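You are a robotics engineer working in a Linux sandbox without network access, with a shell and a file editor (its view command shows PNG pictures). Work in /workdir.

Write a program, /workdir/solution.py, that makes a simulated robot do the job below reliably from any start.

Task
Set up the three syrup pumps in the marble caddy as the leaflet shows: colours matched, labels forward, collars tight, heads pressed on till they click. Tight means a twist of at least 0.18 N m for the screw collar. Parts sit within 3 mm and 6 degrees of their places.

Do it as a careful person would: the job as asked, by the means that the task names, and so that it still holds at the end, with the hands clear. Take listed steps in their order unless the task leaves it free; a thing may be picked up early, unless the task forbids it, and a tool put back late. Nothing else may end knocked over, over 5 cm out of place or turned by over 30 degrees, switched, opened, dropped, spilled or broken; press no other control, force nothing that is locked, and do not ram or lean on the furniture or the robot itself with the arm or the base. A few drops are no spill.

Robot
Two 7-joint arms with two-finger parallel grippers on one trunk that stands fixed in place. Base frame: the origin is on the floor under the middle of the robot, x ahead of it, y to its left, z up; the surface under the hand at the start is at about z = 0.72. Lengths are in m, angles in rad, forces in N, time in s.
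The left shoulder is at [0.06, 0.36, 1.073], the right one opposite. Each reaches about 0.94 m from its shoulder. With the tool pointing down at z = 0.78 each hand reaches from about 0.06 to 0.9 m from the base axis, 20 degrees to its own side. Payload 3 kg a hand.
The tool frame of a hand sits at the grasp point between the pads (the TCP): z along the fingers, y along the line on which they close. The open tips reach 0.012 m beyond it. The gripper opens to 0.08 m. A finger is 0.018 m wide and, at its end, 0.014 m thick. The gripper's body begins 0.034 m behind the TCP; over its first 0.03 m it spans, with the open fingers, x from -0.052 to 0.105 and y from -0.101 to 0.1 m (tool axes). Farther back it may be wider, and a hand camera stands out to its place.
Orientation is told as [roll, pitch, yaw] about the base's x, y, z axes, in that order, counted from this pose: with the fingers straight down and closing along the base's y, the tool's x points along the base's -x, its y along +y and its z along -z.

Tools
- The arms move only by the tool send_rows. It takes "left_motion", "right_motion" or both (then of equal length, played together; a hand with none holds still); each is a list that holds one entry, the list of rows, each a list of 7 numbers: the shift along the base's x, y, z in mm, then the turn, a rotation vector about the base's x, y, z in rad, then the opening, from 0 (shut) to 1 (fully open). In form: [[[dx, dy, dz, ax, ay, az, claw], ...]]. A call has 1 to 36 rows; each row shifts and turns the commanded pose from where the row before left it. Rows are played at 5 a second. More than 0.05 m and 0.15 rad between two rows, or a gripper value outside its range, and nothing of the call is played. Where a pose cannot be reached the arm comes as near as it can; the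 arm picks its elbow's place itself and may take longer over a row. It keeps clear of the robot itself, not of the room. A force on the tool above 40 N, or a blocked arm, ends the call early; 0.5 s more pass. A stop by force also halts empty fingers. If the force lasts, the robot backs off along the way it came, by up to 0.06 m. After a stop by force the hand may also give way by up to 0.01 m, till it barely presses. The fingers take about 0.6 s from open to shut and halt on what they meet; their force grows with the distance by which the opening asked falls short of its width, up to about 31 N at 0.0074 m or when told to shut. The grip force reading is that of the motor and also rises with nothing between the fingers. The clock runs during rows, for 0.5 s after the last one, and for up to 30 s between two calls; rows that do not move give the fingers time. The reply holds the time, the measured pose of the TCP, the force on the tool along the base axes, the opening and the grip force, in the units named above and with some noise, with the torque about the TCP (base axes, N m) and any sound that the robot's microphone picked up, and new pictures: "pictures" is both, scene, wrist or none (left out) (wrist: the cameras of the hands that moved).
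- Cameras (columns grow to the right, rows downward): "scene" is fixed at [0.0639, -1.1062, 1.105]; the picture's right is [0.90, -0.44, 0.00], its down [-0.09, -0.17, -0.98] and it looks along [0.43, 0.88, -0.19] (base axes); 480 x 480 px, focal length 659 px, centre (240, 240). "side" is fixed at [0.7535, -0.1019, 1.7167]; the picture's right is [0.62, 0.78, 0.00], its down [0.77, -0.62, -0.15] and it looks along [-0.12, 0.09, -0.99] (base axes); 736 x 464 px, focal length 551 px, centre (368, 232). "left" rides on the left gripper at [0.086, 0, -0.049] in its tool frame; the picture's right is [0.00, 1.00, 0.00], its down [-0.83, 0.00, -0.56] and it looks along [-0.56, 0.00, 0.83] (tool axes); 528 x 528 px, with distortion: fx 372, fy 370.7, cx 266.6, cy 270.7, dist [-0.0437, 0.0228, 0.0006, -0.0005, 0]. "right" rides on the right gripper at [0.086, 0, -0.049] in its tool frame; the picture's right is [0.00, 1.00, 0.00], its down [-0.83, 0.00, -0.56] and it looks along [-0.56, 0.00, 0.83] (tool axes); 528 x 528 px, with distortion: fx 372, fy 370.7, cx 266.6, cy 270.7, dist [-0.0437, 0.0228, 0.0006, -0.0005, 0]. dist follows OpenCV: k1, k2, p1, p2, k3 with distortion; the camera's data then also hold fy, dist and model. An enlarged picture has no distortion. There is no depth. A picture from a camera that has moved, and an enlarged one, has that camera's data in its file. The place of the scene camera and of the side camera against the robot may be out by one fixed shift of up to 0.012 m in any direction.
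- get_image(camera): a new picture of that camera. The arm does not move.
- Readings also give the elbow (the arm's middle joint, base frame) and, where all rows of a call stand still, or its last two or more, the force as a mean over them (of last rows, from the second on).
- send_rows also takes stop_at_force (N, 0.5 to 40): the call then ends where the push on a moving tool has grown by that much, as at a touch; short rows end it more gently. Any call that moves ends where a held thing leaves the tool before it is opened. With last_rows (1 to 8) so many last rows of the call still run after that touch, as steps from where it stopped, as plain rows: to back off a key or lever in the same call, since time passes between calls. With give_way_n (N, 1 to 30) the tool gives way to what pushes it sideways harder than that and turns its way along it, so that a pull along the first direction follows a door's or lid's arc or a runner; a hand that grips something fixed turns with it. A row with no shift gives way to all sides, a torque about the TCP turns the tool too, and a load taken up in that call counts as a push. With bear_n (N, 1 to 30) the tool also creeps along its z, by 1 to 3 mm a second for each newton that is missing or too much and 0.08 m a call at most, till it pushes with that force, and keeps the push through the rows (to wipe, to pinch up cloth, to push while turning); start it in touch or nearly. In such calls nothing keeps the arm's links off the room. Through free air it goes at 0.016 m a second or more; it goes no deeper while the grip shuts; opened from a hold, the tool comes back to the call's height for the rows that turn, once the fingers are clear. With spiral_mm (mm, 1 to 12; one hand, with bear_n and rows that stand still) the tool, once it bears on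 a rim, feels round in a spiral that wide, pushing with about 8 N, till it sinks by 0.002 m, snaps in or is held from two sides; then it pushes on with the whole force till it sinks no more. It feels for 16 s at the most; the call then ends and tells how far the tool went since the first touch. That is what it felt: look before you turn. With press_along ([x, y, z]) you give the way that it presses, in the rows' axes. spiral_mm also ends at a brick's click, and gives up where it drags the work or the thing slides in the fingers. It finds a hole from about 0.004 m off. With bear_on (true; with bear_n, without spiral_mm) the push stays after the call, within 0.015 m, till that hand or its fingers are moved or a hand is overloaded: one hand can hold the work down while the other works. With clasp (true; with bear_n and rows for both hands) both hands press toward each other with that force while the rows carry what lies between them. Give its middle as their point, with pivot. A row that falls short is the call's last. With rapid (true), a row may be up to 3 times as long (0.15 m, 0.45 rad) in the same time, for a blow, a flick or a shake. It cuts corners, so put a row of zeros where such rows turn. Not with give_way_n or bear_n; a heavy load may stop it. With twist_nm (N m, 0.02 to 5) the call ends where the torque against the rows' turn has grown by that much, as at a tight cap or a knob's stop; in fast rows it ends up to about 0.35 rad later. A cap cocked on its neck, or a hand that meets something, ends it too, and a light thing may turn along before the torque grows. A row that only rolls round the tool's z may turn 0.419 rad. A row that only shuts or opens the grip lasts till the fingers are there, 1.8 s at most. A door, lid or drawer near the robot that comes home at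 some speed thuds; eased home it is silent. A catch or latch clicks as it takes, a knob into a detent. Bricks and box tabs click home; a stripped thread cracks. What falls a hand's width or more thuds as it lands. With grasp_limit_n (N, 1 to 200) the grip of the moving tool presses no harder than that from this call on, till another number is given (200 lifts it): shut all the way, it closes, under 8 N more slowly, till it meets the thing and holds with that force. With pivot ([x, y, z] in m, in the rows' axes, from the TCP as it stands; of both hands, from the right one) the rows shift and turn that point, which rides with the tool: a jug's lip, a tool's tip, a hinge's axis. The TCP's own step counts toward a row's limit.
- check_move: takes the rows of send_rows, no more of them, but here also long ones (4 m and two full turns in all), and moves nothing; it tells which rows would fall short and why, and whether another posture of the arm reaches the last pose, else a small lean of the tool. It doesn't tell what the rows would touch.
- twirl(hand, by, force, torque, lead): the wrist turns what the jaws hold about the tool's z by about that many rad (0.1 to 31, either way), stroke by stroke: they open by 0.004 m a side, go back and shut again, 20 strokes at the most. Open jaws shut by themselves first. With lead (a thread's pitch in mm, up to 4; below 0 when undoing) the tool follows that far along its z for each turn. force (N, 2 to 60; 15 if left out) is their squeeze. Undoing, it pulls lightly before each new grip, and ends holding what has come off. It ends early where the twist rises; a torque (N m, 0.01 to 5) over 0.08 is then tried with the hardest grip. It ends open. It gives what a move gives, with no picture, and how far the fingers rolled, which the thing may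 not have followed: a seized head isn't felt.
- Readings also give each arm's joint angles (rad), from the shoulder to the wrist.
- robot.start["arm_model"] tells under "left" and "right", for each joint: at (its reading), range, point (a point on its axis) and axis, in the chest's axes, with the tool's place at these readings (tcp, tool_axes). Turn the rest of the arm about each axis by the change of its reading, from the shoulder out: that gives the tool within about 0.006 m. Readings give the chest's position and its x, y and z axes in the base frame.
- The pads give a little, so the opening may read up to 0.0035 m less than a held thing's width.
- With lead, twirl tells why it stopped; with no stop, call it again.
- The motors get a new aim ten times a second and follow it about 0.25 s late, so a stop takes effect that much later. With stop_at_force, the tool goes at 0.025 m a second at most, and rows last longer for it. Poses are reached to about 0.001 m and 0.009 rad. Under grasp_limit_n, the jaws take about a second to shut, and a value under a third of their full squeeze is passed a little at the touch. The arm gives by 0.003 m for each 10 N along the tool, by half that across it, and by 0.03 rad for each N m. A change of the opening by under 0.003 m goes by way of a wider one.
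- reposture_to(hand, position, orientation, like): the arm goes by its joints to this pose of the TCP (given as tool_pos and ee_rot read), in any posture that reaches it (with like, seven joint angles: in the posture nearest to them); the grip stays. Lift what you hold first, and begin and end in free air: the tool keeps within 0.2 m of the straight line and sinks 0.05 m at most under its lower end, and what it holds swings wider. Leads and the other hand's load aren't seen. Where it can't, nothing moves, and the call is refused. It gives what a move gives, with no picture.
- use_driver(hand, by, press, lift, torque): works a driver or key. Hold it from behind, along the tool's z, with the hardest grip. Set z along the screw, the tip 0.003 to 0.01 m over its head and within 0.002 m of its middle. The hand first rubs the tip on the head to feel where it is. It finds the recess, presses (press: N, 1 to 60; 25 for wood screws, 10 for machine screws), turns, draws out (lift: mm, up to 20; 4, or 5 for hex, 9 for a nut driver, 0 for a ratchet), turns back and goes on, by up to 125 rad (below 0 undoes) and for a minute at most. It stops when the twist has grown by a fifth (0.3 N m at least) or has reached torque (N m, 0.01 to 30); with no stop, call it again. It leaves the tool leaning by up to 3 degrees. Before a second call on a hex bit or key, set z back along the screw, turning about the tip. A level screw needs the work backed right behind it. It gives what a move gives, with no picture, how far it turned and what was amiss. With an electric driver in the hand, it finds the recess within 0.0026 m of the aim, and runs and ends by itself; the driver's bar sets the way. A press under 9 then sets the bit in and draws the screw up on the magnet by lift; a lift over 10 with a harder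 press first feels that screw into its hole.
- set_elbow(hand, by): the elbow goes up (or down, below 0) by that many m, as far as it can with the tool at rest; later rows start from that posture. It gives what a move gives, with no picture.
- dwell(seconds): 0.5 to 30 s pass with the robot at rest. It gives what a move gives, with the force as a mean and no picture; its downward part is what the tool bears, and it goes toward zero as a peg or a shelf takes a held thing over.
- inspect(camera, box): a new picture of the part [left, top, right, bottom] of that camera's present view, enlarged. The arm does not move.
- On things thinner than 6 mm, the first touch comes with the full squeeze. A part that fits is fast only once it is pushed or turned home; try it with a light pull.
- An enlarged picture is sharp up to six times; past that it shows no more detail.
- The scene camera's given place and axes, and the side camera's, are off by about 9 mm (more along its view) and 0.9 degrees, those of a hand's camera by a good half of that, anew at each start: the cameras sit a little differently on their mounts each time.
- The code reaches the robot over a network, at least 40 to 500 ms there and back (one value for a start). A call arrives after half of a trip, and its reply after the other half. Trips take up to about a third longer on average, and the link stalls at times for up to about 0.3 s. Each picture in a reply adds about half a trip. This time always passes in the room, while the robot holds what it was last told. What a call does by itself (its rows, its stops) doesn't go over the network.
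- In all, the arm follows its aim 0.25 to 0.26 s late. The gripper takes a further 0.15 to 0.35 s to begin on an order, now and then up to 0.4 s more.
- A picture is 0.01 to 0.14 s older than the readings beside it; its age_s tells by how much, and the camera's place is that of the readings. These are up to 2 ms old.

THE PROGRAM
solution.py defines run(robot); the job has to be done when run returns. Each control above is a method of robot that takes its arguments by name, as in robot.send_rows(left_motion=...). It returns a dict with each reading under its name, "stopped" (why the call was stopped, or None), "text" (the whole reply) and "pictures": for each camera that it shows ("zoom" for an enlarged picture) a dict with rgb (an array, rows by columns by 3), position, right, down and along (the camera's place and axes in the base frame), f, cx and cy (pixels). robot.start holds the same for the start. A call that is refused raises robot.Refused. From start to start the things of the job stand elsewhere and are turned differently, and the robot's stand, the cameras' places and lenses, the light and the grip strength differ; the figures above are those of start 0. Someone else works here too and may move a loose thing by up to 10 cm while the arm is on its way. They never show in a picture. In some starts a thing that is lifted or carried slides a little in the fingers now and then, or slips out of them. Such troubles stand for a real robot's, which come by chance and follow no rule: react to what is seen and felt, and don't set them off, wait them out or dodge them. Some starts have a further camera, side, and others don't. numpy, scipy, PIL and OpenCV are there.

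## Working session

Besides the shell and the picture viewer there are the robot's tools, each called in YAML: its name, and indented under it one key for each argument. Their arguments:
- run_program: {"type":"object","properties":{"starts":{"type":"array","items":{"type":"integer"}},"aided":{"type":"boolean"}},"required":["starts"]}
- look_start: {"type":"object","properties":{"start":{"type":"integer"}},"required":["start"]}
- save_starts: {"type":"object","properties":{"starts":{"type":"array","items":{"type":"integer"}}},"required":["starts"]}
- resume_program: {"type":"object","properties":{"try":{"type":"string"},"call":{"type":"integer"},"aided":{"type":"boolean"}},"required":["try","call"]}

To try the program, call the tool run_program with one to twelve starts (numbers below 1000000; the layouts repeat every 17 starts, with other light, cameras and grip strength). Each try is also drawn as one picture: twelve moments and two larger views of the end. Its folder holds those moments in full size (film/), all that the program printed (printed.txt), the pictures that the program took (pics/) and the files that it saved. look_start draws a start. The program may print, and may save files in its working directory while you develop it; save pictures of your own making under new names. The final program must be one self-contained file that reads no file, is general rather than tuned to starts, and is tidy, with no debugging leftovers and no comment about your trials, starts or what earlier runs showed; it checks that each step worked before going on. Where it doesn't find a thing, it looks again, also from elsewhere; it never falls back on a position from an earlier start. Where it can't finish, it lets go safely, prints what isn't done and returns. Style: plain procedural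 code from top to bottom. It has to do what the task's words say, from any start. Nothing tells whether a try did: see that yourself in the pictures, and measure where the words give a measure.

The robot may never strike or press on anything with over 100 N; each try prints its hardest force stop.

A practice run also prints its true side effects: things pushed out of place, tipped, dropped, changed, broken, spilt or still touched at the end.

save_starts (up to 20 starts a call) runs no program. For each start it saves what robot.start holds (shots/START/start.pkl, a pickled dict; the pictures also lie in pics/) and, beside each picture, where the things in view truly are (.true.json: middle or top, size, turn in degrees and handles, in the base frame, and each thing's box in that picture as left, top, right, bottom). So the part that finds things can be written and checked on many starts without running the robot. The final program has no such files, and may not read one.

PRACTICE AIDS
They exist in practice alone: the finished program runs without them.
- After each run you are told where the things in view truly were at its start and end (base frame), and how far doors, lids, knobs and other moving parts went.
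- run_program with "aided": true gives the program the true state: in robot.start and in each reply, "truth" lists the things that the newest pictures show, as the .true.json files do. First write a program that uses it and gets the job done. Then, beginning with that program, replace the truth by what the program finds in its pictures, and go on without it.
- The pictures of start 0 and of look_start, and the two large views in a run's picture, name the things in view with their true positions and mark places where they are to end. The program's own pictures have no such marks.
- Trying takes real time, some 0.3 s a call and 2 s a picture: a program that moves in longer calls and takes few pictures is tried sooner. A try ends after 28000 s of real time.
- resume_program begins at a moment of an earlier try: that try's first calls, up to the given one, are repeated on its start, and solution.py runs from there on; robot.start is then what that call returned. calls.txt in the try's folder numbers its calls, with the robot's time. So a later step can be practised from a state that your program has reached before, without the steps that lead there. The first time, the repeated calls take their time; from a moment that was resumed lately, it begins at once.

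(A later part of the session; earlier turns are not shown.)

run_program:
  starts: [65,66,67,68,73,74,77]

```text
start 65: the program ran to its end; ended at 1726 s after 793 calls; force stops 0; side effects: none; picture: runs/036_start65/film.png
truly, at the start (base frame, m): marble syrup caddy middle [0.655, -0.055, 0.737], turned -90.0 degrees; square chocolate bottle middle [0.558, 0.049, 0.784], turned 16.0 degrees; brown neck ring middle [0.386, -0.329, 0.724], turned -154.0 degrees; syrup pump middle [0.604, 0.173, 0.801], turned -89.0 degrees; square caramel bottle middle [0.757, -0.052, 0.784], turned 28.0 degrees; orange neck ring middle [0.418, 0.055, 0.724], turned -79.0 degrees; syrup pump middle [0.669, 0.174, 0.801], turned -89.0 degrees; square vanilla bottle middle [0.766, 0.044, 0.784], turned -67.0 degrees; yellow neck ring middle [0.468, 0.133, 0.724], turned 132.0 degrees; syrup pump middle [0.734, 0.175, 0.801], turned -89.0 degrees; screw collar middle [0.551, -0.252, 0.729], turned -73.0 degrees; pump head middle [0.597, -0.328, 0.732], turned 165.0 degrees; screw collar middle [0.774, -0.149, 0.729], turned 91.0 degrees; pump head middle [0.487, -0.175, 0.732], turned -167.0 degrees; screw collar middle [0.576, -0.056, 0.729], turned 47.0 degrees; pump head middle [0.692, -0.336, 0.732], turned -52.0 degrees
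truly, at the end (base frame, m): marble syrup caddy middle [0.655, -0.055, 0.737], turned -90.0 degrees; square chocolate bottle middle [0.656, 0.03, 0.794], turned -91.0 degrees; brown neck ring middle [0.656, 0.03, 0.834], turned -125.0 degrees; syrup pump middle [0.655, -0.139, 0.819], turned -98.0 degrees; square caramel bottle middle [0.655, -0.055, 0.794], turned -92.0 degrees; orange neck ring middle [0.655, -0.055, 0.834], turned -109.0 degrees; syrup pump middle [0.655, 0.03, 0.819], turned -126.0 degrees; square vanilla bottle middle [0.655, -0.14, 0.794], turned -92.0 degrees; yellow neck ring middle [0.655, -0.139, 0.834], turned 151.0 degrees; syrup pump middle [0.656, -0.055, 0.819], turned -144.0 degrees; screw collar middle [0.655, -0.14, 0.853], turned -94.0 degrees; pump head middle [0.643, -0.139, 0.89], turned -89.0 degrees; screw collar middle [0.655, -0.055, 0.853], turned 97.0 degrees; pump head middle [0.643, 0.03, 0.89], turned -88.0 degrees; screw collar middle [0.656, 0.03, 0.853], turned 85.0 degrees; pump head middle [0.643, -0.055, 0.89], turned -88.0 degrees

start 66: the program ran to its end; ended at 1844 s after 773 calls; force stops 0; side effects: none; picture: runs/036_start66/film.png
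truly, at the start (base frame, m): marble syrup caddy middle [0.619, -0.014, 0.737], turned -92.0 degrees; square chocolate bottle middle [0.73, 0.031, 0.784], turned 96.0 degrees; brown neck ring middle [0.471, 0.184, 0.724], turned 91.0 degrees; syrup pump middle [0.552, 0.252, 0.801], turned -92.0 degrees; square caramel bottle middle [0.737, -0.036, 0.784], turned 171.0 degrees; orange neck ring middle [0.745, -0.125, 0.724], turned 137.0 degrees; syrup pump middle [0.617, 0.25, 0.801], turned -92.0 degrees; square vanilla bottle middle [0.43, 0.0, 0.784], turned -90.0 degrees; yellow neck ring middle [0.524, 0.044, 0.724], turned 24.0 degrees; syrup pump middle [0.682, 0.247, 0.801], turned -92.0 degrees; screw collar middle [0.672, -0.183, 0.729], turned 17.0 degrees; pump head middle [0.362, -0.054, 0.732], turned -90.0 degrees; screw collar middle [0.765, -0.211, 0.729], turned -157.0 degrees; pump head middle [0.505, -0.172, 0.732], turned 13.0 degrees; screw collar middle [0.605, -0.215, 0.729], turned -90.0 degrees; pump head middle [0.852, -0.299, 0.732], turned 60.0 degrees
truly, at the end (base frame, m): marble syrup caddy middle [0.619, -0.014, 0.737], turned -92.0 degrees; square chocolate bottle middle [0.622, 0.071, 0.794], turned -94.0 degrees; brown neck ring middle [0.622, 0.072, 0.834], turned 113.0 degrees; syrup pump middle [0.619, -0.013, 0.819], turned -121.0 degrees; square caramel bottle middle [0.619, -0.013, 0.794], turned -94.0 degrees; orange neck ring middle [0.619, -0.014, 0.834], turned 171.0 degrees; syrup pump middle [0.616, -0.099, 0.819], turned -122.0 degrees; square vanilla bottle middle [0.616, -0.098, 0.794], turned -94.0 degrees; yellow neck ring middle [0.616, -0.098, 0.834], turned 88.0 degrees; syrup pump middle [0.623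, 0.072, 0.819], turned -110.0 degrees; screw collar middle [0.622, 0.071, 0.853], turned -33.0 degrees; pump head middle [0.603, -0.098, 0.89], turned -92.0 degrees; screw collar middle [0.616, -0.098, 0.853], turned -147.0 degrees; pump head middle [0.606, -0.013, 0.89], turned -92.0 degrees; screw collar middle [0.619, -0.013, 0.853], turned -102.0 degrees; pump head middle [0.61, 0.072, 0.89], turned -92.0 degrees

start 67: the program ran to its end; ended at 1612 s after 783 calls; force stops 0; side effects: none; picture: runs/036_start67/film.png
truly, at the start (base frame, m): marble syrup caddy middle [0.635, -0.077, 0.737], turned -87.0 degrees; square chocolate bottle middle [0.461, -0.165, 0.784], turned 10.0 degrees; brown neck ring middle [0.745, -0.17, 0.724], turned 16.0 degrees; syrup pump middle [0.642, 0.198, 0.801], turned -88.0 degrees; square caramel bottle middle [0.491, 0.114, 0.784], turned 92.0 degrees; orange neck ring middle [0.533, -0.264, 0.724], turned -63.0 degrees; syrup pump middle [0.707, 0.201, 0.801], turned -88.0 degrees; square vanilla bottle middle [0.436, 0.003, 0.784], turned 122.0 degrees; yellow neck ring middle [0.375, 0.088, 0.724], turned 147.0 degrees; syrup pump middle [0.772, 0.203, 0.801], turned -88.0 degrees; screw collar middle [0.597, -0.288, 0.729], turned -91.0 degrees; pump head middle [0.736, -0.253, 0.732], turned -52.0 degrees; screw collar middle [0.545, -0.152, 0.729], turned -78.0 degrees; pump head middle [0.422, -0.286, 0.732], turned -131.0 degrees; screw collar middle [0.769, -0.005, 0.729], turned 68.0 degrees; pump head middle [0.554, -0.352, 0.732], turned 80.0 degrees
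truly, at the end (base frame, m): marble syrup caddy middle [0.635, -0.077, 0.737], turned -87.0 degrees; square chocolate bottle middle [0.631, 0.008, 0.794], turned -89.0 degrees; brown neck ring middle [0.632, 0.008, 0.834], turned -42.0 degrees; syrup pump middle [0.631, 0.007, 0.819], turned -131.0 degrees; square caramel bottle middle [0.635, -0.077, 0.794], turned -89.0 degrees; orange neck ring middle [0.636, -0.077, 0.834], turned -26.0 degrees; syrup pump middle [0.64, -0.162, 0.819], turned -129.0 degrees; square vanilla bottle middle [0.64, -0.162, 0.794], turned -89.0 degrees; yellow neck ring middle [0.639, -0.162, 0.834], turned 110.0 degrees; syrup pump middle [0.636, -0.077, 0.819], turned -156.0 degrees; screw collar middle [0.64, -0.162, 0.853], turned -92.0 degrees; pump head middle [0.623, -0.078, 0.89], turned -86.0 degrees; screw collar middle [0.635, -0.077, 0.853], turned -64.0 degrees; pump head middle [0.627, -0.163, 0.89], turned -87.0 degrees; screw collar middle [0.631, 0.008, 0.853], turned 53.0 degrees; pump head middle [0.618, 0.007, 0.89], turned -87.0 degrees
a collar isn't where it was

start 68: the program ran to its end; ended at 1622 s after 735 calls; force stops 0; side effects: none; picture: runs/036_start68/film.png
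truly, at the start (base frame, m): marble syrup caddy middle [0.655, -0.055, 0.737], turned -90.0 degrees; square chocolate bottle middle [0.67, 0.138, 0.784], turned 92.0 degrees; brown neck ring middle [0.467, -0.108, 0.724], turned -105.0 degrees; syrup pump middle [0.58, 0.203, 0.801], turned -90.0 degrees; square caramel bottle middle [0.754, 0.022, 0.784], turned 0.0 degrees; orange neck ring middle [0.54, -0.068, 0.724], turned -141.0 degrees; syrup pump middle [0.645, 0.203, 0.801], turned -90.0 degrees; square vanilla bottle middle [0.503, 0.114, 0.784], turned 60.0 degrees; yellow neck ring middle [0.775, -0.147, 0.724], turned 0.0 degrees; syrup pump middle [0.71, 0.203, 0.801], turned -90.0 degrees; screw collar middle [0.697, -0.318, 0.729], turned -134.0 degrees; pump head middle [0.591, -0.331, 0.732], turned 15.0 degrees; screw collar middle [0.561, -0.241, 0.729], turned -19.0 degrees; pump head middle [0.459, -0.273, 0.732], turned 94.0 degrees; screw collar middle [0.522, 0.002, 0.729], turned -136.0 degrees; pump head middle [0.673, -0.231, 0.732], turned 18.0 degrees
truly, at the end (base frame, m): marble syrup caddy middle [0.655, -0.055, 0.737], turned -90.0 degrees; square chocolate bottle middle [0.655, 0.03, 0.794], turned -92.0 degrees; brown neck ring middle [0.655, 0.03, 0.834], turned -82.0 degrees; syrup pump middle [0.656, -0.054, 0.819], turned -128.0 degrees; square caramel bottle middle [0.655, -0.055, 0.794], turned -92.0 degrees; orange neck ring middle [0.656, -0.055, 0.834], turned 177.0 degrees; syrup pump middle [0.655, -0.139, 0.819], turned -106.0 degrees; square vanilla bottle middle [0.655, -0.14, 0.794], turned -92.0 degrees; yellow neck ring middle [0.655, -0.139, 0.834], turned 29.0 degrees; syrup pump middle [0.656, 0.03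, 0.819], turned -107.0 degrees; screw collar middle [0.655, 0.03, 0.853], turned -134.0 degrees; pump head middle [0.643, 0.03, 0.89], turned -89.0 degrees; screw collar middle [0.655, -0.14, 0.853], turned -28.0 degrees; pump head middle [0.643, -0.054, 0.89], turned -90.0 degrees; screw collar middle [0.655, -0.055, 0.853], turned -126.0 degrees; pump head middle [0.643, -0.139, 0.89], turned -90.0 degrees

start 73: the program ran to its end; ended at 1617 s after 772 calls; force stops 0; side effects: none; picture: runs/036_start73/film.png
truly, at the start (base frame, m): marble syrup caddy middle [0.671, -0.056, 0.737], turned -92.0 degrees; square chocolate bottle middle [0.726, 0.124, 0.784], turned 23.0 degrees; brown neck ring middle [0.577, 0.027, 0.724], turned -137.0 degrees; syrup pump middle [0.581, 0.203, 0.801], turned -92.0 degrees; square caramel bottle middle [0.473, 0.169, 0.784], turned 42.0 degrees; orange neck ring middle [0.54, -0.187, 0.724], turned -147.0 degrees; syrup pump middle [0.646, 0.202, 0.801], turned -92.0 degrees; square vanilla bottle middle [0.784, -0.147, 0.784], turned -52.0 degrees; yellow neck ring middle [0.537, -0.278, 0.724], turned -36.0 degrees; syrup pump middle [0.711, 0.2, 0.801], turned -92.0 degrees; screw collar middle [0.474, 0.062, 0.729], turned 11.0 degrees; pump head middle [0.447, -0.269, 0.732], turned -161.0 degrees; screw collar middle [0.701, -0.258, 0.729], turned 13.0 degrees; pump head middle [0.78, -0.298, 0.732], turned 119.0 degrees; screw collar middle [0.759, -0.035, 0.729], turned 90.0 degrees; pump head middle [0.669, -0.359, 0.732], turned -93.0 degrees
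truly, at the end (base frame, m): marble syrup caddy middle [0.671, -0.056, 0.737], turned -92.0 degrees; square chocolate bottle middle [0.674, 0.029, 0.794], turned -94.0 degrees; brown neck ring middle [0.674, 0.029, 0.834], turned -93.0 degrees; syrup pump middle [0.669, -0.14, 0.819], turned -110.0 degrees; square caramel bottle middle [0.671, -0.056, 0.794], turned -94.0 degrees; orange neck ring middle [0.672, -0.057, 0.834], turned -132.0 degrees; syrup pump middle [0.675, 0.029, 0.819], turned -122.0 degrees; square vanilla bottle middle [0.669, -0.141, 0.794], turned -94.0 degrees; yellow neck ring middle [0.669, -0.141, 0.834], turned -29.0 degrees; syrup pump middle [0.672, -0.056, 0.819], turned -110.0 degrees; screw collar middle [0.674, 0.029, 0.853], turned 1.0 degrees; pump head middle [0.659, -0.056, 0.89], turned -92.0 degrees; screw collar middle [0.669, -0.141, 0.853], turned 87.0 degrees; pump head middle [0.662, 0.03, 0.89], turned -91.0 degrees; screw collar middle [0.671, -0.056, 0.853], turned 106.0 degrees; pump head middle [0.657, -0.14, 0.89], turned -91.0 degrees

start 74: the program ran to its end; ended at 2227 s after 879 calls; force stops 0; side effects: none; picture: runs/036_start74/film.png
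truly, at the start (base frame, m): marble syrup caddy middle [0.689, -0.07, 0.737], turned -90.0 degrees; square chocolate bottle middle [0.486, -0.068, 0.784], turned 109.0 degrees; brown neck ring middle [0.825, -0.143, 0.724], turned 51.0 degrees; syrup pump middle [0.745, 0.208, 0.801], turned -91.0 degrees; square caramel bottle middle [0.82, 0.123, 0.784], turned 171.0 degrees; orange neck ring middle [0.606, 0.075, 0.724], turned 9.0 degrees; syrup pump middle [0.81, 0.206, 0.801], turned -91.0 degrees; square vanilla bottle middle [0.839, 0.033, 0.784], turned -65.0 degrees; yellow neck ring middle [0.588, -0.238, 0.724], turned 110.0 degrees; syrup pump middle [0.875, 0.205, 0.801], turned -91.0 degrees; screw collar middle [0.596, -0.065, 0.729], turned 46.0 degrees; pump head middle [0.813, -0.202, 0.732], turned -85.0 degrees; screw collar middle [0.787, -0.042, 0.729], turned -131.0 degrees; pump head middle [0.457, 0.001, 0.732], turned 66.0 degrees; screw collar middle [0.46, -0.344, 0.729], turned -48.0 degrees; pump head middle [0.463, -0.199, 0.732], turned -42.0 degrees
truly, at the end (base frame, m): marble syrup caddy middle [0.689, -0.071, 0.737], turned -90.0 degrees; square chocolate bottle middle [0.689, 0.014, 0.794], turned -93.0 degrees; brown neck ring middle [0.689, 0.014, 0.834], turned -21.0 degrees; syrup pump middle [0.689, 0.015, 0.819], turned -144.0 degrees; square caramel bottle middle [0.689, -0.07, 0.794], turned -91.0 degrees; orange neck ring middle [0.689, -0.07, 0.834], turned -22.0 degrees; syrup pump middle [0.689, -0.071, 0.819], turned -158.0 degrees; square vanilla bottle middle [0.689, -0.156, 0.794], turned -92.0 degrees; yellow neck ring middle [0.689, -0.155, 0.834], turned 128.0 degrees; syrup pump middle [0.689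, -0.156, 0.819], turned -146.0 degrees; screw collar middle [0.689, 0.014, 0.853], turned 83.0 degrees; pump head middle [0.676, 0.015, 0.89], turned -90.0 degrees; screw collar middle [0.689, -0.07, 0.853], turned -127.0 degrees; pump head middle [0.677, -0.156, 0.89], turned -89.0 degrees; screw collar middle [0.689, -0.156, 0.853], turned -42.0 degrees; pump head middle [0.676, -0.071, 0.89], turned -89.0 degrees
a head isn't where it was

start 77: the program ran to its end; ended at 1874 s after 928 calls; force stops 0; side effects: none; picture: runs/036_start77/film.png
truly, at the start (base frame, m): marble syrup caddy middle [0.539, -0.024, 0.737], turned 164.0 degrees; square chocolate bottle middle [0.837, 0.15, 0.784], turned 1.0 degrees; brown neck ring middle [0.834, -0.203, 0.724], turned 104.0 degrees; syrup pump middle [0.552, 0.185, 0.801], turned -88.0 degrees; square caramel bottle middle [0.733, 0.088, 0.784], turned 66.0 degrees; orange neck ring middle [0.834, 0.002, 0.724], turned -30.0 degrees; syrup pump middle [0.617, 0.188, 0.801], turned -88.0 degrees; square vanilla bottle middle [0.729, -0.028, 0.784], turned 158.0 degrees; yellow neck ring middle [0.635, -0.227, 0.724], turned 24.0 degrees; syrup pump middle [0.681, 0.19, 0.801], turned -88.0 degrees; screw collar middle [0.846, -0.351, 0.729], turned 132.0 degrees; pump head middle [0.581, -0.138, 0.732], turned -78.0 degrees; screw collar middle [0.484, -0.221, 0.729], turned 54.0 degrees; pump head middle [0.699, -0.351, 0.732], turned 103.0 degrees; screw collar middle [0.74, -0.227, 0.729], turned 26.0 degrees; pump head middle [0.814, -0.094, 0.732], turned 111.0 degrees
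truly, at the end (base frame, m): marble syrup caddy middle [0.539, -0.024, 0.737], turned 164.0 degrees; square chocolate bottle middle [0.621, -0.048, 0.794], turned 162.0 degrees; brown neck ring middle [0.62, -0.048, 0.834], turned -157.0 degrees; syrup pump middle [0.539, -0.024, 0.819], turned -96.0 degrees; square caramel bottle middle [0.539, -0.025, 0.794], turned 162.0 degrees; orange neck ring middle [0.539, -0.024, 0.834], turned -74.0 degrees; syrup pump middle [0.621, -0.047, 0.819], turned -107.0 degrees; square vanilla bottle middle [0.458, -0.001, 0.794], turned 162.0 degrees; yellow neck ring middle [0.457, -0.001, 0.834], turned 53.0 degrees; syrup pump middle [0.458, 0.0, 0.819], turned -115.0 degrees; screw collar middle [0.621, -0.048, 0.853], turned -143.0 degrees; pump head middle [0.624, -0.035, 0.89], turned 164.0 degrees; screw collar middle [0.539, -0.025, 0.853], turned 86.0 degrees; pump head middle [0.543, -0.012, 0.89], turned 164.0 degrees; screw collar middle [0.458, -0.001, 0.853], turned 67.0 degrees; pump head middle [0.461, 0.012, 0.89], turned 164.0 degrees
the vanilla ring isn't where it was
```

```bash
cd /workdir; for s in 65 66 67 68 73 74 77; do echo == $s; grep -E "TROUBLE|reply|END|SLID|straighten" runs/036_start$s/out.txt | cut -c1-220; done
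```

```text
== 65
 236   75   straighten [0.237, 0.019, 0.051, 1.967, -0.003, 1.159, 0.028] None
1530  700     reply: None snap
1625  744     reply: None snap
1711  788     reply: None snap
1726  793 END real 1761 s cpu 160 15 done
== 66
 276   77   SLID
1635  685     reply: None snap
1725  726     reply: None snap
1807  758   straighten [0.487, 0.017, 0.169, 1.974, -0.003, 1.152, 0.658] None
1826  768     reply: None snap
1844  773 END real 1793 s cpu 156 15 done
== 67
 180   54 TROUBLE a collar isn't where it was 
 337  101   straighten [0.265, -0.033, 0.152, 2.061, -0.202, 1.031, -1.927] None
 406  125   straighten [0.642, 0.016, 0.126, 1.974, 0.0, 1.148, 0.77] None
1437  692     reply: None snap
1518  732     reply: None snap
1563  752   SLID
1597  778     reply: None snap
1612  783 END real 1716 s cpu 223 15 done
== 68
 331  122   straighten [0.333, 0.019, 0.031, 1.967, -0.052, 1.162, 1.691] None
1420  644     reply: None snap
1515  684     reply: None snap
1607  730     reply: None snap
1622  735 END real 1683 s cpu 151 15 done
== 73
 598  266   straighten [-0.375, 0.017, 0.62, 1.977, -0.01, 1.147, -0.798] None
1379  657     reply: None snap
1472  703     reply: None snap
1602  767     reply: None snap
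1617  772 END real 1687 s cpu 156 15 done
== 74
 274   75 TROUBLE a head isn't where it was 
 618  179   straighten [0.293, -0.082, 0.087, 2.145, 0.086, 0.887, -0.365] None
1550  599   straighten [0.829, 0.014, 0.056, 1.976, 0.003, 1.15, 0.103] None
2011  784     reply: None snap
2113  831     reply: None snap
2209  874     reply: None snap
2226  879 END real 2116 s cpu 244 15 done
== 77
 211   73   straighten [0.524, -0.058, 0.051, 2.101, 0.058, 0.955, -0.328] None
 381  158   straighten [-0.41, 0.019, 0.513, 1.976, -0.007, 1.148, -0.152] None
 522  237 TROUBLE the vanilla ring isn't where it was 
 595  263   straighten [0.065, 0.138, 0.093, 1.787, 0.042, 1.412, 0.244] None
 700  289   straighten [0.04, 0.017, 0.274, 1.974, -0.005, 1.15, -0.99] None
 934  432   straighten [-0.166, 0.016, 0.51, 1.979, -0.007, 1.145, -0.791] None
1243  605   straighten [-0.12, 0.017, 0.436, 1.974, -0.007, 1.15, -0.815] None
1411  690   straighten [-0.393, -0.012, 0.4, 2.018, 0.016, 1.086, -0.176] None
1486  737   straighten [0.182, 0.016, 0.33, 1.976, -0.009, 1.15, -3.382] None
1656  819     reply: None snap
1732  857     reply: None snap
1859  923     reply: None snap
1874  928 END real 1910 s cpu 229 15 done
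```

View /workdir/runs/036_start77/film.png

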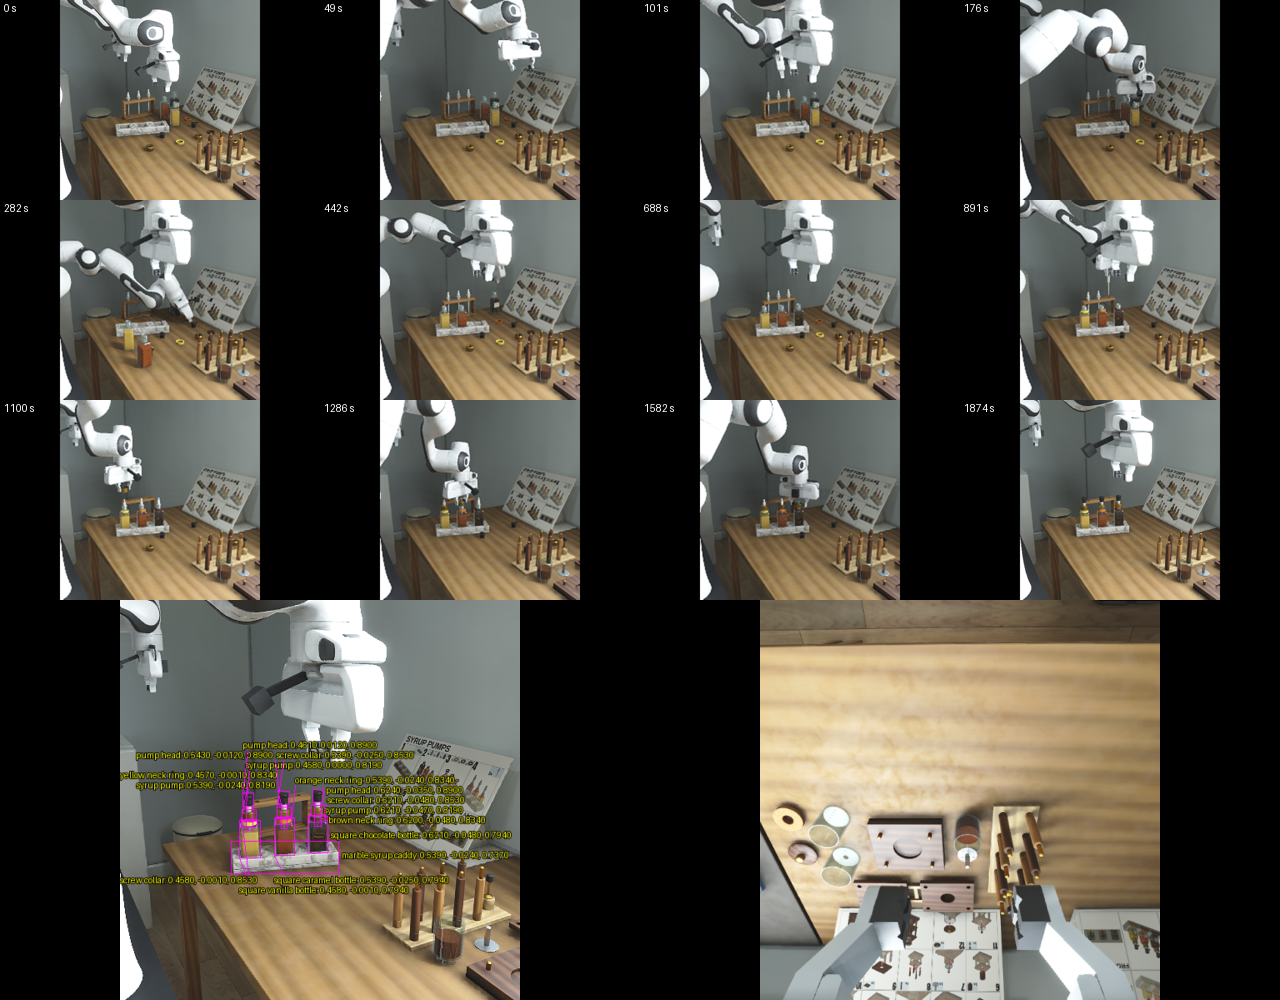

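run_program:
  starts: [75,79,81,86,88,89,95]

```text
start 75: the program ran to its end; ended at 2209 s after 855 calls; force stops 0; side effects: none; picture: runs/037_start75/film.png
truly, at the start (base frame, m): marble syrup caddy middle [0.676, -0.022, 0.737], turned -90.0 degrees; square chocolate bottle middle [0.47, 0.137, 0.784], turned 163.0 degrees; brown neck ring middle [0.57, -0.051, 0.724], turned -6.0 degrees; syrup pump middle [0.63, 0.253, 0.801], turned -90.0 degrees; square caramel bottle middle [0.742, 0.178, 0.784], turned -180.0 degrees; orange neck ring middle [0.771, -0.076, 0.724], turned 80.0 degrees; syrup pump middle [0.695, 0.253, 0.801], turned -90.0 degrees; square vanilla bottle middle [0.561, -0.132, 0.784], turned -75.0 degrees; yellow neck ring middle [0.812, -0.007, 0.724], turned -35.0 degrees; syrup pump middle [0.76, 0.253, 0.801], turned -90.0 degrees; screw collar middle [0.478, 0.059, 0.729], turned -61.0 degrees; pump head middle [0.84, -0.164, 0.732], turned 118.0 degrees; screw collar middle [0.591, 0.02, 0.729], turned -149.0 degrees; pump head middle [0.711, -0.211, 0.732], turned 115.0 degrees; screw collar middle [0.778, 0.07, 0.729], turned -3.0 degrees; pump head middle [0.581, -0.219, 0.732], turned 109.0 degrees
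truly, at the end (base frame, m): marble syrup caddy middle [0.676, -0.022, 0.737], turned -90.0 degrees; square chocolate bottle middle [0.676, 0.063, 0.794], turned -92.0 degrees; brown neck ring middle [0.676, 0.063, 0.834], turned 17.0 degrees; syrup pump middle [0.676, 0.063, 0.819], turned -107.0 degrees; square caramel bottle middle [0.676, -0.022, 0.794], turned -92.0 degrees; orange neck ring middle [0.676, -0.021, 0.834], turned -7.0 degrees; syrup pump middle [0.676, -0.107, 0.819], turned -112.0 degrees; square vanilla bottle middle [0.676, -0.107, 0.794], turned -92.0 degrees; yellow neck ring middle [0.677, -0.107, 0.834], turned -16.0 degrees; syrup pump middle [0.676, -0.021, 0.819], turned -151.0 degrees; screw collar middle [0.676, 0.063, 0.853], turned -75.0 degrees; pump head middle [0.664, -0.022, 0.89], turned -90.0 degrees; screw collar middle [0.676, -0.022, 0.853], turned -117.0 degrees; pump head middle [0.664, 0.063, 0.89], turned -90.0 degrees; screw collar middle [0.676, -0.107, 0.853], turned -92.0 degrees; pump head middle [0.663, -0.107, 0.89], turned -90.0 degrees
stopped in row 2 (right hand): the held thing left the tool; the commanded pose is now the measured one

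start 79: the program ran to its end; ended at 1794 s after 873 calls; force stops 0; side effects: none; picture: runs/037_start79/film.png
truly, at the start (base frame, m): marble syrup caddy middle [0.683, -0.069, 0.737], turned -88.0 degrees; square chocolate bottle middle [0.752, 0.123, 0.784], turned 143.0 degrees; brown neck ring middle [0.657, 0.123, 0.724], turned -1.0 degrees; syrup pump middle [0.63, 0.203, 0.801], turned -90.0 degrees; square caramel bottle middle [0.78, -0.003, 0.784], turned -2.0 degrees; orange neck ring middle [0.535, -0.276, 0.724], turned 163.0 degrees; syrup pump middle [0.695, 0.203, 0.801], turned -90.0 degrees; square vanilla bottle middle [0.823, -0.081, 0.784], turned -134.0 degrees; yellow neck ring middle [0.58, -0.025, 0.724], turned 1.0 degrees; syrup pump middle [0.76, 0.203, 0.801], turned -90.0 degrees; screw collar middle [0.655, -0.308, 0.729], turned -5.0 degrees; pump head middle [0.827, -0.159, 0.732], turned 37.0 degrees; screw collar middle [0.441, -0.039, 0.729], turned -80.0 degrees; pump head middle [0.57, -0.342, 0.732], turned -70.0 degrees; screw collar middle [0.827, -0.328, 0.729], turned 76.0 degrees; pump head middle [0.778, -0.254, 0.732], turned 13.0 degrees
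truly, at the end (base frame, m): marble syrup caddy middle [0.683, -0.069, 0.737], turned -89.0 degrees; square chocolate bottle middle [0.681, 0.015, 0.794], turned -91.0 degrees; brown neck ring middle [0.681, 0.016, 0.834], turned -5.0 degrees; syrup pump middle [0.682, 0.015, 0.819], turned -131.0 degrees; square caramel bottle middle [0.683, -0.069, 0.794], turned -91.0 degrees; orange neck ring middle [0.683, -0.07, 0.834], turned 116.0 degrees; syrup pump middle [0.685, -0.154, 0.819], turned -108.0 degrees; square vanilla bottle middle [0.685, -0.154, 0.794], turned -90.0 degrees; yellow neck ring middle [0.686, -0.154, 0.834], turned 43.0 degrees; syrup pump middle [0.683, -0.07, 0.819], turned -112.0 degrees; screw collar middle [0.685, -0.154, 0.853], turned 84.0 degrees; pump head middle [0.669, 0.015, 0.89], turned -88.0 degrees; screw collar middle [0.681, 0.015, 0.853], turned -77.0 degrees; pump head middle [0.671, -0.071, 0.89], turned -88.0 degrees; screw collar middle [0.683, -0.069, 0.853], turned 101.0 degrees; pump head middle [0.673, -0.154, 0.89], turned -88.0 degrees
the caramel ring isn't where it was

start 81: the program ran to its end; ended at 1666 s after 841 calls; force stops 0; side effects: none; picture: runs/037_start81/film.png
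truly, at the start (base frame, m): marble syrup caddy middle [0.701, 0.052, 0.737], turned 99.0 degrees; square chocolate bottle middle [0.81, 0.253, 0.784], turned 29.0 degrees; brown neck ring middle [0.522, -0.197, 0.724], turned 161.0 degrees; syrup pump middle [0.582, 0.229, 0.801], turned -88.0 degrees; square caramel bottle middle [0.389, 0.144, 0.784], turned -175.0 degrees; orange neck ring middle [0.785, -0.127, 0.724], turned -27.0 degrees; syrup pump middle [0.647, 0.231, 0.801], turned -88.0 degrees; square vanilla bottle middle [0.563, -0.06, 0.784], turned 46.0 degrees; yellow neck ring middle [0.592, 0.128, 0.724], turned -111.0 degrees; syrup pump middle [0.711, 0.233, 0.801], turned -88.0 degrees; screw collar middle [0.592, -0.272, 0.729], turned 61.0 degrees; pump head middle [0.872, -0.261, 0.732], turned 33.0 degrees; screw collar middle [0.416, 0.059, 0.729], turned 83.0 degrees; pump head middle [0.568, 0.043, 0.732], turned -44.0 degrees; screw collar middle [0.713, -0.185, 0.729], turned -129.0 degrees; pump head middle [0.68, -0.316, 0.732], turned 112.0 degrees
truly, at the end (base frame, m): marble syrup caddy middle [0.701, 0.052, 0.737], turned 99.0 degrees; square chocolate bottle middle [0.714, -0.033, 0.794], turned 96.0 degrees; brown neck ring middle [0.715, -0.033, 0.834], turned 164.0 degrees; syrup pump middle [0.702, 0.052, 0.819], turned -135.0 degrees; square caramel bottle middle [0.702, 0.052, 0.794], turned 97.0 degrees; orange neck ring middle [0.701, 0.052, 0.834], turned 36.0 degrees; syrup pump middle [0.714, -0.032, 0.819], turned -106.0 degrees; square vanilla bottle middle [0.688, 0.135, 0.794], turned 97.0 degrees; yellow neck ring middle [0.688, 0.135, 0.834], turned 38.0 degrees; syrup pump middle [0.688, 0.135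, 0.819], turned -124.0 degrees; screw collar middle [0.702, 0.052, 0.853], turned 159.0 degrees; pump head middle [0.715, 0.054, 0.89], turned 99.0 degrees; screw collar middle [0.688, 0.135, 0.853], turned 91.0 degrees; pump head middle [0.727, -0.03, 0.89], turned 98.0 degrees; screw collar middle [0.714, -0.033, 0.853], turned -125.0 degrees; pump head middle [0.701, 0.137, 0.89], turned 98.0 degrees

start 86: the program ran to its end; ended at 1720 s after 832 calls; force stops 0; side effects: none; picture: runs/037_start86/film.png
truly, at the start (base frame, m): marble syrup caddy middle [0.703, 0.087, 0.737], turned -93.0 degrees; square chocolate bottle middle [0.447, 0.307, 0.784], turned 15.0 degrees; brown neck ring middle [0.831, 0.022, 0.724], turned -159.0 degrees; syrup pump middle [0.558, 0.288, 0.801], turned -77.0 degrees; square caramel bottle middle [0.612, 0.108, 0.784], turned 12.0 degrees; orange neck ring middle [0.853, 0.109, 0.724], turned 18.0 degrees; syrup pump middle [0.621, 0.303, 0.801], turned -77.0 degrees; square vanilla bottle middle [0.82, 0.189, 0.784], turned -165.0 degrees; yellow neck ring middle [0.524, -0.065, 0.724], turned 41.0 degrees; syrup pump middle [0.684, 0.318, 0.801], turned -77.0 degrees; screw collar middle [0.661, -0.102, 0.729], turned 116.0 degrees; pump head middle [0.603, 0.014, 0.732], turned 22.0 degrees; screw collar middle [0.794, 0.083, 0.729], turned -99.0 degrees; pump head middle [0.448, -0.063, 0.732], turned 43.0 degrees; screw collar middle [0.743, -0.121, 0.729], turned 149.0 degrees; pump head middle [0.849, -0.147, 0.732], turned 50.0 degrees
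truly, at the end (base frame, m): marble syrup caddy middle [0.704, 0.087, 0.737], turned -93.0 degrees; square chocolate bottle middle [0.709, 0.172, 0.794], turned -96.0 degrees; brown neck ring middle [0.709, 0.172, 0.834], turned -125.0 degrees; syrup pump middle [0.703, 0.087, 0.819], turned -86.0 degrees; square caramel bottle middle [0.703, 0.087, 0.794], turned -96.0 degrees; orange neck ring middle [0.704, 0.088, 0.834], turned -55.0 degrees; syrup pump middle [0.709, 0.172, 0.819], turned -150.0 degrees; square vanilla bottle middle [0.698, 0.002, 0.794], turned -93.0 degrees; yellow neck ring middle [0.698, 0.003, 0.834], turned 6.0 degrees; syrup pump middle [0.698, 0.002, 0.819], turned -156.0 degrees; screw collar middle [0.709, 0.172, 0.853], turned 113.0 degrees; pump head middle [0.691, 0.088, 0.89], turned -92.0 degrees; screw collar middle [0.703, 0.087, 0.853], turned -51.0 degrees; pump head middle [0.686, 0.003, 0.89], turned -93.0 degrees; screw collar middle [0.698, 0.002, 0.853], turned 100.0 degrees; pump head middle [0.696, 0.173, 0.89], turned -93.0 degrees

start 88: the program ran to its end; ended at 3483 s after 1240 calls; force stops 0; side effects: none; picture: runs/037_start88/film.png
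truly, at the start (base frame, m): marble syrup caddy middle [0.803, -0.013, 0.737], turned 83.0 degrees; square chocolate bottle middle [0.598, 0.156, 0.784], turned -93.0 degrees; brown neck ring middle [0.679, -0.026, 0.724], turned -26.0 degrees; syrup pump middle [0.6, 0.251, 0.801], turned -87.0 degrees; square caramel bottle middle [0.775, 0.177, 0.784], turned -67.0 degrees; orange neck ring middle [0.584, 0.066, 0.724], turned 175.0 degrees; syrup pump middle [0.665, 0.254, 0.801], turned -87.0 degrees; square vanilla bottle middle [0.681, 0.05, 0.784], turned -8.0 degrees; yellow neck ring middle [0.621, -0.309, 0.724], turned -164.0 degrees; syrup pump middle [0.729, 0.257, 0.801], turned -87.0 degrees; screw collar middle [0.903, -0.29, 0.729], turned -133.0 degrees; pump head middle [0.549, -0.34, 0.732], turned 85.0 degrees; screw collar middle [0.803, -0.255, 0.729], turned -80.0 degrees; pump head middle [0.683, -0.24, 0.732], turned 12.0 degrees; screw collar middle [0.601, -0.076, 0.729], turned -83.0 degrees; pump head middle [0.592, -0.143, 0.732], turned -75.0 degrees
truly, at the end (base frame, m): marble syrup caddy middle [0.803, -0.013, 0.737], turned 83.0 degrees; square chocolate bottle middle [0.793, -0.098, 0.794], turned 81.0 degrees; brown neck ring middle [0.792, -0.098, 0.834], turned -5.0 degrees; syrup pump middle [0.792, -0.098, 0.819], turned -62.0 degrees; square caramel bottle middle [0.803, -0.013, 0.794], turned 81.0 degrees; orange neck ring middle [0.802, -0.013, 0.834], turned 145.0 degrees; syrup pump middle [0.813, 0.07, 0.819], turned -141.0 degrees; square vanilla bottle middle [0.814, 0.071, 0.794], turned 80.0 degrees; yellow neck ring middle [0.814, 0.071, 0.834], turned -73.0 degrees; syrup pump middle [0.803, -0.014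, 0.819], turned -77.0 degrees; screw collar middle [0.803, -0.013, 0.853], turned -166.0 degrees; pump head middle [0.815, -0.015, 0.89], turned 81.0 degrees; screw collar middle [0.793, -0.098, 0.853], turned -105.0 degrees; pump head middle [0.805, -0.1, 0.89], turned 83.0 degrees; screw collar middle [0.814, 0.071, 0.853], turned -43.0 degrees; pump head middle [0.707, -0.055, 0.732], turned 101.0 degrees
stopped in row 17 (left hand): the held thing left the tool; the commanded pose is now the measured one
a head isn't where it was
a head isn't where it was
a head isn't where it was
a head isn't where it was
a head isn't where it was
not done: the head in pocket 3

start 89: the program ran to its end; ended at 1623 s after 820 calls; force stops 0; side effects: none; picture: runs/037_start89/film.png
truly, at the start (base frame, m): marble syrup caddy middle [0.625, -0.029, 0.737], turned -86.0 degrees; square chocolate bottle middle [0.765, -0.02, 0.784], turned -161.0 degrees; brown neck ring middle [0.698, 0.16, 0.724], turned 26.0 degrees; syrup pump middle [0.574, 0.256, 0.801], turned -92.0 degrees; square caramel bottle middle [0.499, 0.109, 0.784], turned -166.0 degrees; orange neck ring middle [0.454, -0.025, 0.724], turned -110.0 degrees; syrup pump middle [0.639, 0.254, 0.801], turned -92.0 degrees; square vanilla bottle middle [0.727, 0.056, 0.784], turned -68.0 degrees; yellow neck ring middle [0.539, -0.23, 0.724], turned -33.0 degrees; syrup pump middle [0.704, 0.252, 0.801], turned -92.0 degrees; screw collar middle [0.467, -0.25, 0.729], turned 36.0 degrees; pump head middle [0.821, -0.229, 0.732], turned 72.0 degrees; screw collar middle [0.638, -0.205, 0.729], turned -67.0 degrees; pump head middle [0.773, -0.093, 0.732], turned -61.0 degrees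; screw collar middle [0.706, -0.211, 0.729], turned 89.0 degrees; pump head middle [0.688, -0.311, 0.732], turned 124.0 degrees
truly, at the end (base frame, m): marble syrup caddy middle [0.625, -0.029, 0.737], turned -86.0 degrees; square chocolate bottle middle [0.62, 0.056, 0.794], turned -88.0 degrees; brown neck ring middle [0.62, 0.056, 0.834], turned -137.0 degrees; syrup pump middle [0.619, 0.055, 0.819], turned -117.0 degrees; square caramel bottle middle [0.626, -0.029, 0.794], turned -88.0 degrees; orange neck ring middle [0.626, -0.029, 0.834], turned -129.0 degrees; syrup pump middle [0.626, -0.029, 0.819], turned -176.0 degrees; square vanilla bottle middle [0.631, -0.114, 0.794], turned -88.0 degrees; yellow neck ring middle [0.631, -0.114, 0.834], turned -26.0 degrees; syrup pump middle [0.631, -0.114, 0.819], turned -148.0 degrees; screw collar middle [0.631, -0.114, 0.853], turned 30.0 degrees; pump head middle [0.607, 0.054, 0.89], turned -86.0 degrees; screw collar middle [0.62, 0.056, 0.853], turned -105.0 degrees; pump head middle [0.613, -0.03, 0.89], turned -86.0 degrees; screw collar middle [0.626, -0.029, 0.853], turned 15.0 degrees; pump head middle [0.618, -0.115, 0.89], turned -86.0 degrees

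start 95: the program ran to its end; ended at 1623 s after 796 calls; force stops 0; side effects: none; picture: runs/037_start95/film.png
truly, at the start (base frame, m): marble syrup caddy middle [0.658, -0.061, 0.737], turned -81.0 degrees; square chocolate bottle middle [0.815, 0.003, 0.784], turned -32.0 degrees; brown neck ring middle [0.806, -0.326, 0.724], turned 175.0 degrees; syrup pump middle [0.624, 0.203, 0.801], turned -90.0 degrees; square caramel bottle middle [0.45, 0.073, 0.784], turned 5.0 degrees; orange neck ring middle [0.519, 0.056, 0.724], turned 53.0 degrees; syrup pump middle [0.689, 0.203, 0.801], turned -90.0 degrees; square vanilla bottle middle [0.622, 0.125, 0.784], turned -115.0 degrees; yellow neck ring middle [0.748, -0.252, 0.724], turned -48.0 degrees; syrup pump middle [0.754, 0.204, 0.801], turned -90.0 degrees; screw collar middle [0.604, -0.259, 0.729], turned -14.0 degrees; pump head middle [0.601, -0.344, 0.732], turned -15.0 degrees; screw collar middle [0.528, -0.137, 0.729], turned -176.0 degrees; pump head middle [0.829, -0.259, 0.732], turned 39.0 degrees; screw collar middle [0.817, 0.115, 0.729], turned 73.0 degrees; pump head middle [0.778, -0.117, 0.732], turned 163.0 degrees
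truly, at the end (base frame, m): marble syrup caddy middle [0.658, -0.061, 0.737], turned -81.0 degrees; square chocolate bottle middle [0.645, 0.023, 0.794], turned -84.0 degrees; brown neck ring middle [0.645, 0.023, 0.834], turned -145.0 degrees; syrup pump middle [0.671, -0.145, 0.819], turned -117.0 degrees; square caramel bottle middle [0.658, -0.061, 0.794], turned -84.0 degrees; orange neck ring middle [0.657, -0.06, 0.834], turned 96.0 degrees; syrup pump middle [0.645, 0.023, 0.819], turned -139.0 degrees; square vanilla bottle middle [0.671, -0.145, 0.794], turned -84.0 degrees; yellow neck ring middle [0.67, -0.145, 0.834], turned -121.0 degrees; syrup pump middle [0.658, -0.061, 0.819], turned -132.0 degrees; screw collar middle [0.671, -0.145, 0.853], turned -19.0 degrees; pump head middle [0.658, -0.147, 0.89], turned -81.0 degrees; screw collar middle [0.645, 0.023, 0.853], turned -176.0 degrees; pump head middle [0.632, 0.021, 0.89], turned -82.0 degrees; screw collar middle [0.658, -0.061, 0.853], turned 32.0 degrees; pump head middle [0.645, -0.063, 0.89], turned -82.0 degrees
```

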